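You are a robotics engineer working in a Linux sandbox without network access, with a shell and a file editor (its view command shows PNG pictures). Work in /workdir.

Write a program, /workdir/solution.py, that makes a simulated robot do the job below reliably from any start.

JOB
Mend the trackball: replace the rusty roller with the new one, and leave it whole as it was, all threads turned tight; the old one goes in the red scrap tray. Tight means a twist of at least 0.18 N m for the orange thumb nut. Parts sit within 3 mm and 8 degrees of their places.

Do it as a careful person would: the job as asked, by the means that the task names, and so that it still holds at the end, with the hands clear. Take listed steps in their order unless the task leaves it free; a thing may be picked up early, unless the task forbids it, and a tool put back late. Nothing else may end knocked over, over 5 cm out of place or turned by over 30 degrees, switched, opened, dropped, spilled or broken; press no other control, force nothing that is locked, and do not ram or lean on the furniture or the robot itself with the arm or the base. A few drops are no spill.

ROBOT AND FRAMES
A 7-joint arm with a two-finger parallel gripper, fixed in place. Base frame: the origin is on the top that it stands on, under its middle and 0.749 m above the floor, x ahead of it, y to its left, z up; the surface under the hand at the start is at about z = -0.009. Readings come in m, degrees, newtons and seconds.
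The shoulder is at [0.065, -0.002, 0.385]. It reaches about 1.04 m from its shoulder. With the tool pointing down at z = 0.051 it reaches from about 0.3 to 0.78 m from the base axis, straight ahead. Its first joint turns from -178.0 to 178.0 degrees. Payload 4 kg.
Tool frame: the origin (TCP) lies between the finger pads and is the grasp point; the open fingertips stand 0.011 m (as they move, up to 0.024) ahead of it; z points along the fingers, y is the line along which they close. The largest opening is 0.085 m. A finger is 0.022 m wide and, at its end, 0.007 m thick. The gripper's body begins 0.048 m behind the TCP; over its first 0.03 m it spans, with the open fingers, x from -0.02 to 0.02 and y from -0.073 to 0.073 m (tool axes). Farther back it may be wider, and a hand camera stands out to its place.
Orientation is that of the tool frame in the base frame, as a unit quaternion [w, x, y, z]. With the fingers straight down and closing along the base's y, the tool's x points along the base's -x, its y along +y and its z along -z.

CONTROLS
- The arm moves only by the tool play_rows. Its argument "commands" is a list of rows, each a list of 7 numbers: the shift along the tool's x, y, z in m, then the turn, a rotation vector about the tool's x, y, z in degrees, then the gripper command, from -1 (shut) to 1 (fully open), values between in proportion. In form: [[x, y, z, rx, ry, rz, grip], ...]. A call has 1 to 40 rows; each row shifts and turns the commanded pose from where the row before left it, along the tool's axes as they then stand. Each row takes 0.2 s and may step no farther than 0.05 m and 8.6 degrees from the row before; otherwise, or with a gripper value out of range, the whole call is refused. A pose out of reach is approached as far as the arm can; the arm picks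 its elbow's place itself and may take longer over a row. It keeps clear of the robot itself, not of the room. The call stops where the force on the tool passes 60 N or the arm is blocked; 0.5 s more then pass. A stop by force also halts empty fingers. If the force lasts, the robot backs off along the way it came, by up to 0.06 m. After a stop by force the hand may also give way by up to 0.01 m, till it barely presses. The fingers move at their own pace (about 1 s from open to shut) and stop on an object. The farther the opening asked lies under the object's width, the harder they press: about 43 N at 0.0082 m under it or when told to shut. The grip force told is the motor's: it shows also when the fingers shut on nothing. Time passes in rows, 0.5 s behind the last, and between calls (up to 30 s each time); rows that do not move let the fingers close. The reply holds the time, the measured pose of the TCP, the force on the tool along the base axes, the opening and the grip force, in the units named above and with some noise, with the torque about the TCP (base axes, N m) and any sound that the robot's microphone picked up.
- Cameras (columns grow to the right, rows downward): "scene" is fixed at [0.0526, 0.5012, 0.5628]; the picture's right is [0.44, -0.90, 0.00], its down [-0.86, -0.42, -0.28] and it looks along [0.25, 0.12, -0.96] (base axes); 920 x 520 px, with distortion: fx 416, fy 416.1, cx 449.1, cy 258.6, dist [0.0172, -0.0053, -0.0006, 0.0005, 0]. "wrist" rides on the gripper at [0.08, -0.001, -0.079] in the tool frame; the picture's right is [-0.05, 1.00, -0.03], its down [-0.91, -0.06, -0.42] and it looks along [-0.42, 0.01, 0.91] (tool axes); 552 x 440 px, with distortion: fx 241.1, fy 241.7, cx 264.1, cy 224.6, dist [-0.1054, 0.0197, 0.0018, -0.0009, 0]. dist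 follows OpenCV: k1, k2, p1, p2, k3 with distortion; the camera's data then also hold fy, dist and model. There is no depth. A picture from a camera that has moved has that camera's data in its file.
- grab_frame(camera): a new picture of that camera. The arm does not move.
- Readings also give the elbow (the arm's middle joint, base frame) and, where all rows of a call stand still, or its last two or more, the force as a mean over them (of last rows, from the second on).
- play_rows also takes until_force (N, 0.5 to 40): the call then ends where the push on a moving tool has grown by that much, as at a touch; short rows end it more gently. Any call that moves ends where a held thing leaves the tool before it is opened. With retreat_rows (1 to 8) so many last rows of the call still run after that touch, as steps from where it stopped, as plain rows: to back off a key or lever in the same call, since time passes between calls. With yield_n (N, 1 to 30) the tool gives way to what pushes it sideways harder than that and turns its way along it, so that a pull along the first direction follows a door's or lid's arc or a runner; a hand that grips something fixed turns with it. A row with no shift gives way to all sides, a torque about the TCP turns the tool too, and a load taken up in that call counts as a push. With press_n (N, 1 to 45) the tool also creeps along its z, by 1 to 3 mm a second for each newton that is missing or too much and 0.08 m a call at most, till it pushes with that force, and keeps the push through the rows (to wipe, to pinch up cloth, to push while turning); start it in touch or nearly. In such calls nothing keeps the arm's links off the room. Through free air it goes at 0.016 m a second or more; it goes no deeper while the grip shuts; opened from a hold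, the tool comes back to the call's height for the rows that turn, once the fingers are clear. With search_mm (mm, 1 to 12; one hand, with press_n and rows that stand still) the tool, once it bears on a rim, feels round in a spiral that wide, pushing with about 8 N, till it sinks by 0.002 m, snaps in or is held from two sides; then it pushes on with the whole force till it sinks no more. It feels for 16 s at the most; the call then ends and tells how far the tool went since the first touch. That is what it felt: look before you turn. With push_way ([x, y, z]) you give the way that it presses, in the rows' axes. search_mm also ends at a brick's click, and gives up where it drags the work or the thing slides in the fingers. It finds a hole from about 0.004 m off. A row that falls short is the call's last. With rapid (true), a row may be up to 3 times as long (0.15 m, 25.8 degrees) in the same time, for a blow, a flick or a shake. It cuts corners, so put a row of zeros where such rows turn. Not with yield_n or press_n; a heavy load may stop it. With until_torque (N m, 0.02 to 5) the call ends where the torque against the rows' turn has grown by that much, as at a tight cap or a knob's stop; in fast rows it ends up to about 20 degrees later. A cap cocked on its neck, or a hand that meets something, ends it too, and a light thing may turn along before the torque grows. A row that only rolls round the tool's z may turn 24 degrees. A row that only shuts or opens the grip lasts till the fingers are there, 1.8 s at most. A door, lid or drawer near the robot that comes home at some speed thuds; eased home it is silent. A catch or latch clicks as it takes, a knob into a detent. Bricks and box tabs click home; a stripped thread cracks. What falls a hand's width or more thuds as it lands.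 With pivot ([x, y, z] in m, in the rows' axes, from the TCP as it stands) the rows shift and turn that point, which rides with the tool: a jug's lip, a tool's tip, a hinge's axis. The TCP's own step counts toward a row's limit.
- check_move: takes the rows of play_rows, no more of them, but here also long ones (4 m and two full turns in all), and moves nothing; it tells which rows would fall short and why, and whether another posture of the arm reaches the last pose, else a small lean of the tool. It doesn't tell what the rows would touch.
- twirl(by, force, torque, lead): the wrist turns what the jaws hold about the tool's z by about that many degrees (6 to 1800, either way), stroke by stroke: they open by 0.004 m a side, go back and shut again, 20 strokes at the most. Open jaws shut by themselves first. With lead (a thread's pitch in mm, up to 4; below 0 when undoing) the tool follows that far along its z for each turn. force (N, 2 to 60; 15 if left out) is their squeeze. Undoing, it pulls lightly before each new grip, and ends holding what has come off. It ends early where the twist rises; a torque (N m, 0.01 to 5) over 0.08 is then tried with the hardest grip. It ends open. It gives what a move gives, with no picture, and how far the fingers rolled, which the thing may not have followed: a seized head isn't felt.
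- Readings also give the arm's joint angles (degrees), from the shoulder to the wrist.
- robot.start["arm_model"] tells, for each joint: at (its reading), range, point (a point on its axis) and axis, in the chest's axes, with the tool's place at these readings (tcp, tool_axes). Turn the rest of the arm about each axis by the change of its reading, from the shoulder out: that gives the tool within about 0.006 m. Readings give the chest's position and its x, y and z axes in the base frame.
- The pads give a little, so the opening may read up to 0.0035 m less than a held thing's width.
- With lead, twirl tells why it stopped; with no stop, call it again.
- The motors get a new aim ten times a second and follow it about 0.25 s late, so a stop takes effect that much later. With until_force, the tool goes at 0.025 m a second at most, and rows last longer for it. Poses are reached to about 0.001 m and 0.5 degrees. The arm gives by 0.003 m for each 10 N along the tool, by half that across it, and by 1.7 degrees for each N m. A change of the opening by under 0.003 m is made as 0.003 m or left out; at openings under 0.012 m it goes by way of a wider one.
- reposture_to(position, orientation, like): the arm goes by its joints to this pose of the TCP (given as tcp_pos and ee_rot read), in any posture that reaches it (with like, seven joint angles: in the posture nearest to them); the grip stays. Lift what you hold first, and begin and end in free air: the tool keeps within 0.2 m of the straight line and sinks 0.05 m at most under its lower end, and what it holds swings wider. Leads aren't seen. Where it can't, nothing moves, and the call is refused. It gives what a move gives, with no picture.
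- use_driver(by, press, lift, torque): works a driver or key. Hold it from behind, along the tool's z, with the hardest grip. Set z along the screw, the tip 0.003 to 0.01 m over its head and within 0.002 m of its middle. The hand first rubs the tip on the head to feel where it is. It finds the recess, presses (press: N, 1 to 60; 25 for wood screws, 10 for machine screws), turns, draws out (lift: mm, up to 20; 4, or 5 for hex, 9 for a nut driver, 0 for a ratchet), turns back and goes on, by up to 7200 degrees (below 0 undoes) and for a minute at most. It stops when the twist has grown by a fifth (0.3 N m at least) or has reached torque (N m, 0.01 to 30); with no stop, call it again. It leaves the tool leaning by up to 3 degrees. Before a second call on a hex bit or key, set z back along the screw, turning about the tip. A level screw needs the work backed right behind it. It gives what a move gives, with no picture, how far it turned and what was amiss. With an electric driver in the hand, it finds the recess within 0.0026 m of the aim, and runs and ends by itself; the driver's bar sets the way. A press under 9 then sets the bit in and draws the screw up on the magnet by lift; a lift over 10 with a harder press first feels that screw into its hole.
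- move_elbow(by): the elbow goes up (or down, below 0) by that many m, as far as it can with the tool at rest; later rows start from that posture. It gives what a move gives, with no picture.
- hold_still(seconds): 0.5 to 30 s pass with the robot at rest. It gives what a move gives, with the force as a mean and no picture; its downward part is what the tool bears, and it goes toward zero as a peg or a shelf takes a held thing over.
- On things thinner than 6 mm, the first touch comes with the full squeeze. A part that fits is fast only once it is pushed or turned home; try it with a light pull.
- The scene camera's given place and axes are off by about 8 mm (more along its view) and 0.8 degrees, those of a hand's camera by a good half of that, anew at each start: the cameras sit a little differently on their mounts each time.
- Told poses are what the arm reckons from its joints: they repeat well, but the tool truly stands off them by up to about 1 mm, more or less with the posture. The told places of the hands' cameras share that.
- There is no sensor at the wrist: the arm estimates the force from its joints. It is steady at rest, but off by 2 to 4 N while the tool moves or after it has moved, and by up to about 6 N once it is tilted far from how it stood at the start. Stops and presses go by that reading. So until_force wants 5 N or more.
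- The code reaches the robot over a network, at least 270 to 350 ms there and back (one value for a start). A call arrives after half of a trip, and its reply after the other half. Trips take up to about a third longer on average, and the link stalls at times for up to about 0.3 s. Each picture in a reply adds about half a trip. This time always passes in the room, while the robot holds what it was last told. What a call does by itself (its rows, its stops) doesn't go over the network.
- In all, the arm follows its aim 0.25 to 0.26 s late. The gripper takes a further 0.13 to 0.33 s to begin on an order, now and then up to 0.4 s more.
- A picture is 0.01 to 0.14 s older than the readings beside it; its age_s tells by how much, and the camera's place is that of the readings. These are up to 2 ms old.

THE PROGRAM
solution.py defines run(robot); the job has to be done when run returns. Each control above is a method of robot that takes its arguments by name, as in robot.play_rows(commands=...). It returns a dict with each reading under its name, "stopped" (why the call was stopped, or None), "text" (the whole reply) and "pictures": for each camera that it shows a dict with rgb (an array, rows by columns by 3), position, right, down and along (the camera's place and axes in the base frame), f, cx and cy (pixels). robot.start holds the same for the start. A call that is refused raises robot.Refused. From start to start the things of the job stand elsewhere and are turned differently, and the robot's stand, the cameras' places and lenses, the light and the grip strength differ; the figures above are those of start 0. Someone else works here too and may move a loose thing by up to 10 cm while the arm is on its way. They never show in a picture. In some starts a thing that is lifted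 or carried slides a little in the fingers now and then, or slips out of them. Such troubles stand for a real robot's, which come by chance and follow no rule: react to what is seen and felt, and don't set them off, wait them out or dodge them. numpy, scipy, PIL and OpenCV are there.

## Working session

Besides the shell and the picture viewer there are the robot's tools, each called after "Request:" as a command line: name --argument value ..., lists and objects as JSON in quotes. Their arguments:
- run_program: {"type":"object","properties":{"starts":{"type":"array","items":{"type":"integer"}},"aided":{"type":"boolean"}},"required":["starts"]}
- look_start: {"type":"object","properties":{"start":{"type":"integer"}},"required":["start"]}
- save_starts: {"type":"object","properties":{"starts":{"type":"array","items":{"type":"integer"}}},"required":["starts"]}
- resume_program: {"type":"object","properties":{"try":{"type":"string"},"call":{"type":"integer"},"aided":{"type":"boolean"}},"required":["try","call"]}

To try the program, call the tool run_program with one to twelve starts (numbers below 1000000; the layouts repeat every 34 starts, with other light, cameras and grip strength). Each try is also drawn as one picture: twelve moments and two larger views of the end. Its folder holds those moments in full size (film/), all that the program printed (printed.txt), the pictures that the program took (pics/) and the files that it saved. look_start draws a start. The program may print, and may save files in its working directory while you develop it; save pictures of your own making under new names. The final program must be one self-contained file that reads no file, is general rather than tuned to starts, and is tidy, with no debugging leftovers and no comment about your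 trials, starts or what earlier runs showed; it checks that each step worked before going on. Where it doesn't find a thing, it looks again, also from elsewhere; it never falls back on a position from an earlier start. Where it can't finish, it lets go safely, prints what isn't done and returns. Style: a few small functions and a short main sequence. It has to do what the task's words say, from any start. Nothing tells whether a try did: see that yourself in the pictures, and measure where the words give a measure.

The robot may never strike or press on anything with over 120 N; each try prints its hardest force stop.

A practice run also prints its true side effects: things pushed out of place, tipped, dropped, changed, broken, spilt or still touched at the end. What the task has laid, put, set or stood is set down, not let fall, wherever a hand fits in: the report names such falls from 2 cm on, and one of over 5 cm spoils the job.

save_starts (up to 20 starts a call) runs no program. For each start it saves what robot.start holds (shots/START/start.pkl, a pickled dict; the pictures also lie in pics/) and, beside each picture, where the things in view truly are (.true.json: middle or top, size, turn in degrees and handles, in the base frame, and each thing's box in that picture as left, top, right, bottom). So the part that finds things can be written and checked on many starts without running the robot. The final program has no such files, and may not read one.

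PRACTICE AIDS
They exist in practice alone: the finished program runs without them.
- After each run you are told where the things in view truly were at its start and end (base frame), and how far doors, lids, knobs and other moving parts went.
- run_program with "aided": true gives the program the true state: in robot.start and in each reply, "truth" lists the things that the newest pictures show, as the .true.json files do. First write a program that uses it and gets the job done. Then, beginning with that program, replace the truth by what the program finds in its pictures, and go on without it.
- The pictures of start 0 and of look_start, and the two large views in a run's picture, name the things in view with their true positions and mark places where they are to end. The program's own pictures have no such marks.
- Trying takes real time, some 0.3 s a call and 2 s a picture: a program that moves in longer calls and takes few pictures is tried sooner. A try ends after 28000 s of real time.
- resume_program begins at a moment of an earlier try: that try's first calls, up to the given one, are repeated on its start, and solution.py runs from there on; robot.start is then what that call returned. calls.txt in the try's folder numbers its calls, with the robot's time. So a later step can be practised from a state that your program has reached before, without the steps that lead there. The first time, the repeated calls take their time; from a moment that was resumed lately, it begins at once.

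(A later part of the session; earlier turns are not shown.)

View /workdir/dev/endn068.png

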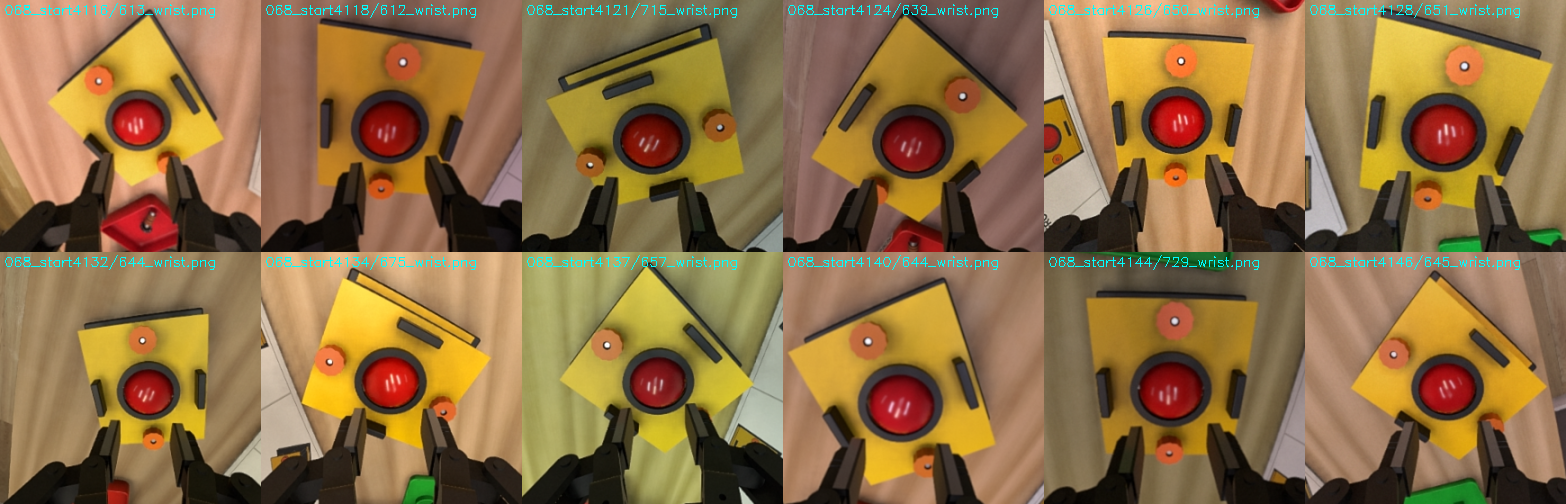

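View /workdir/dev/in068.png

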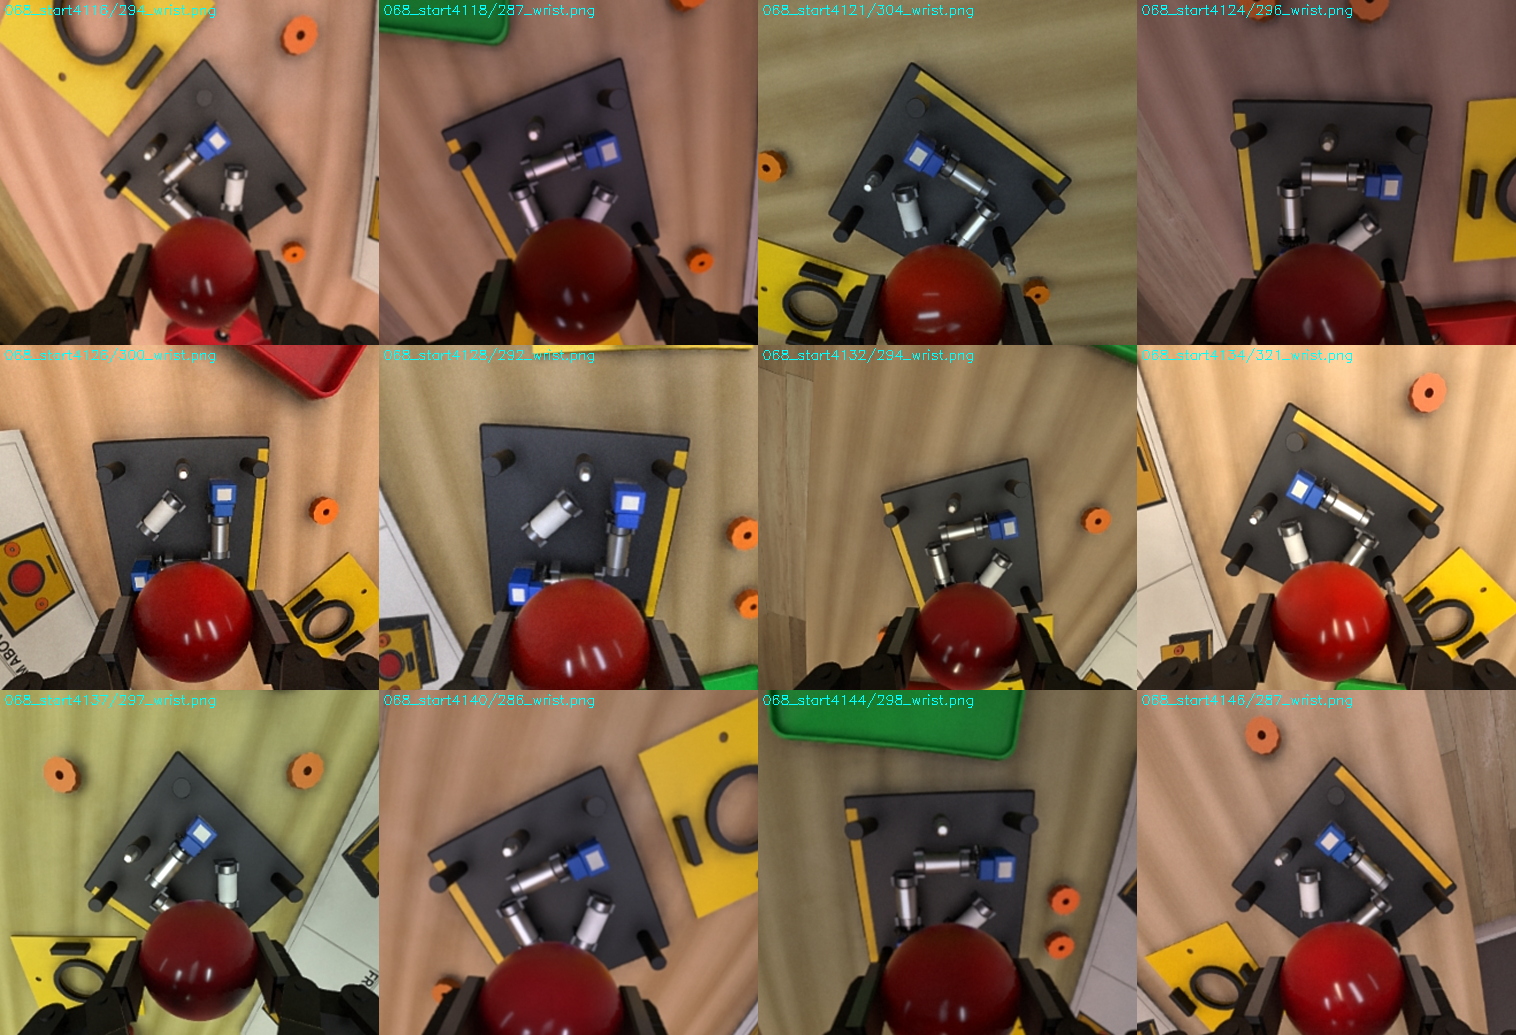

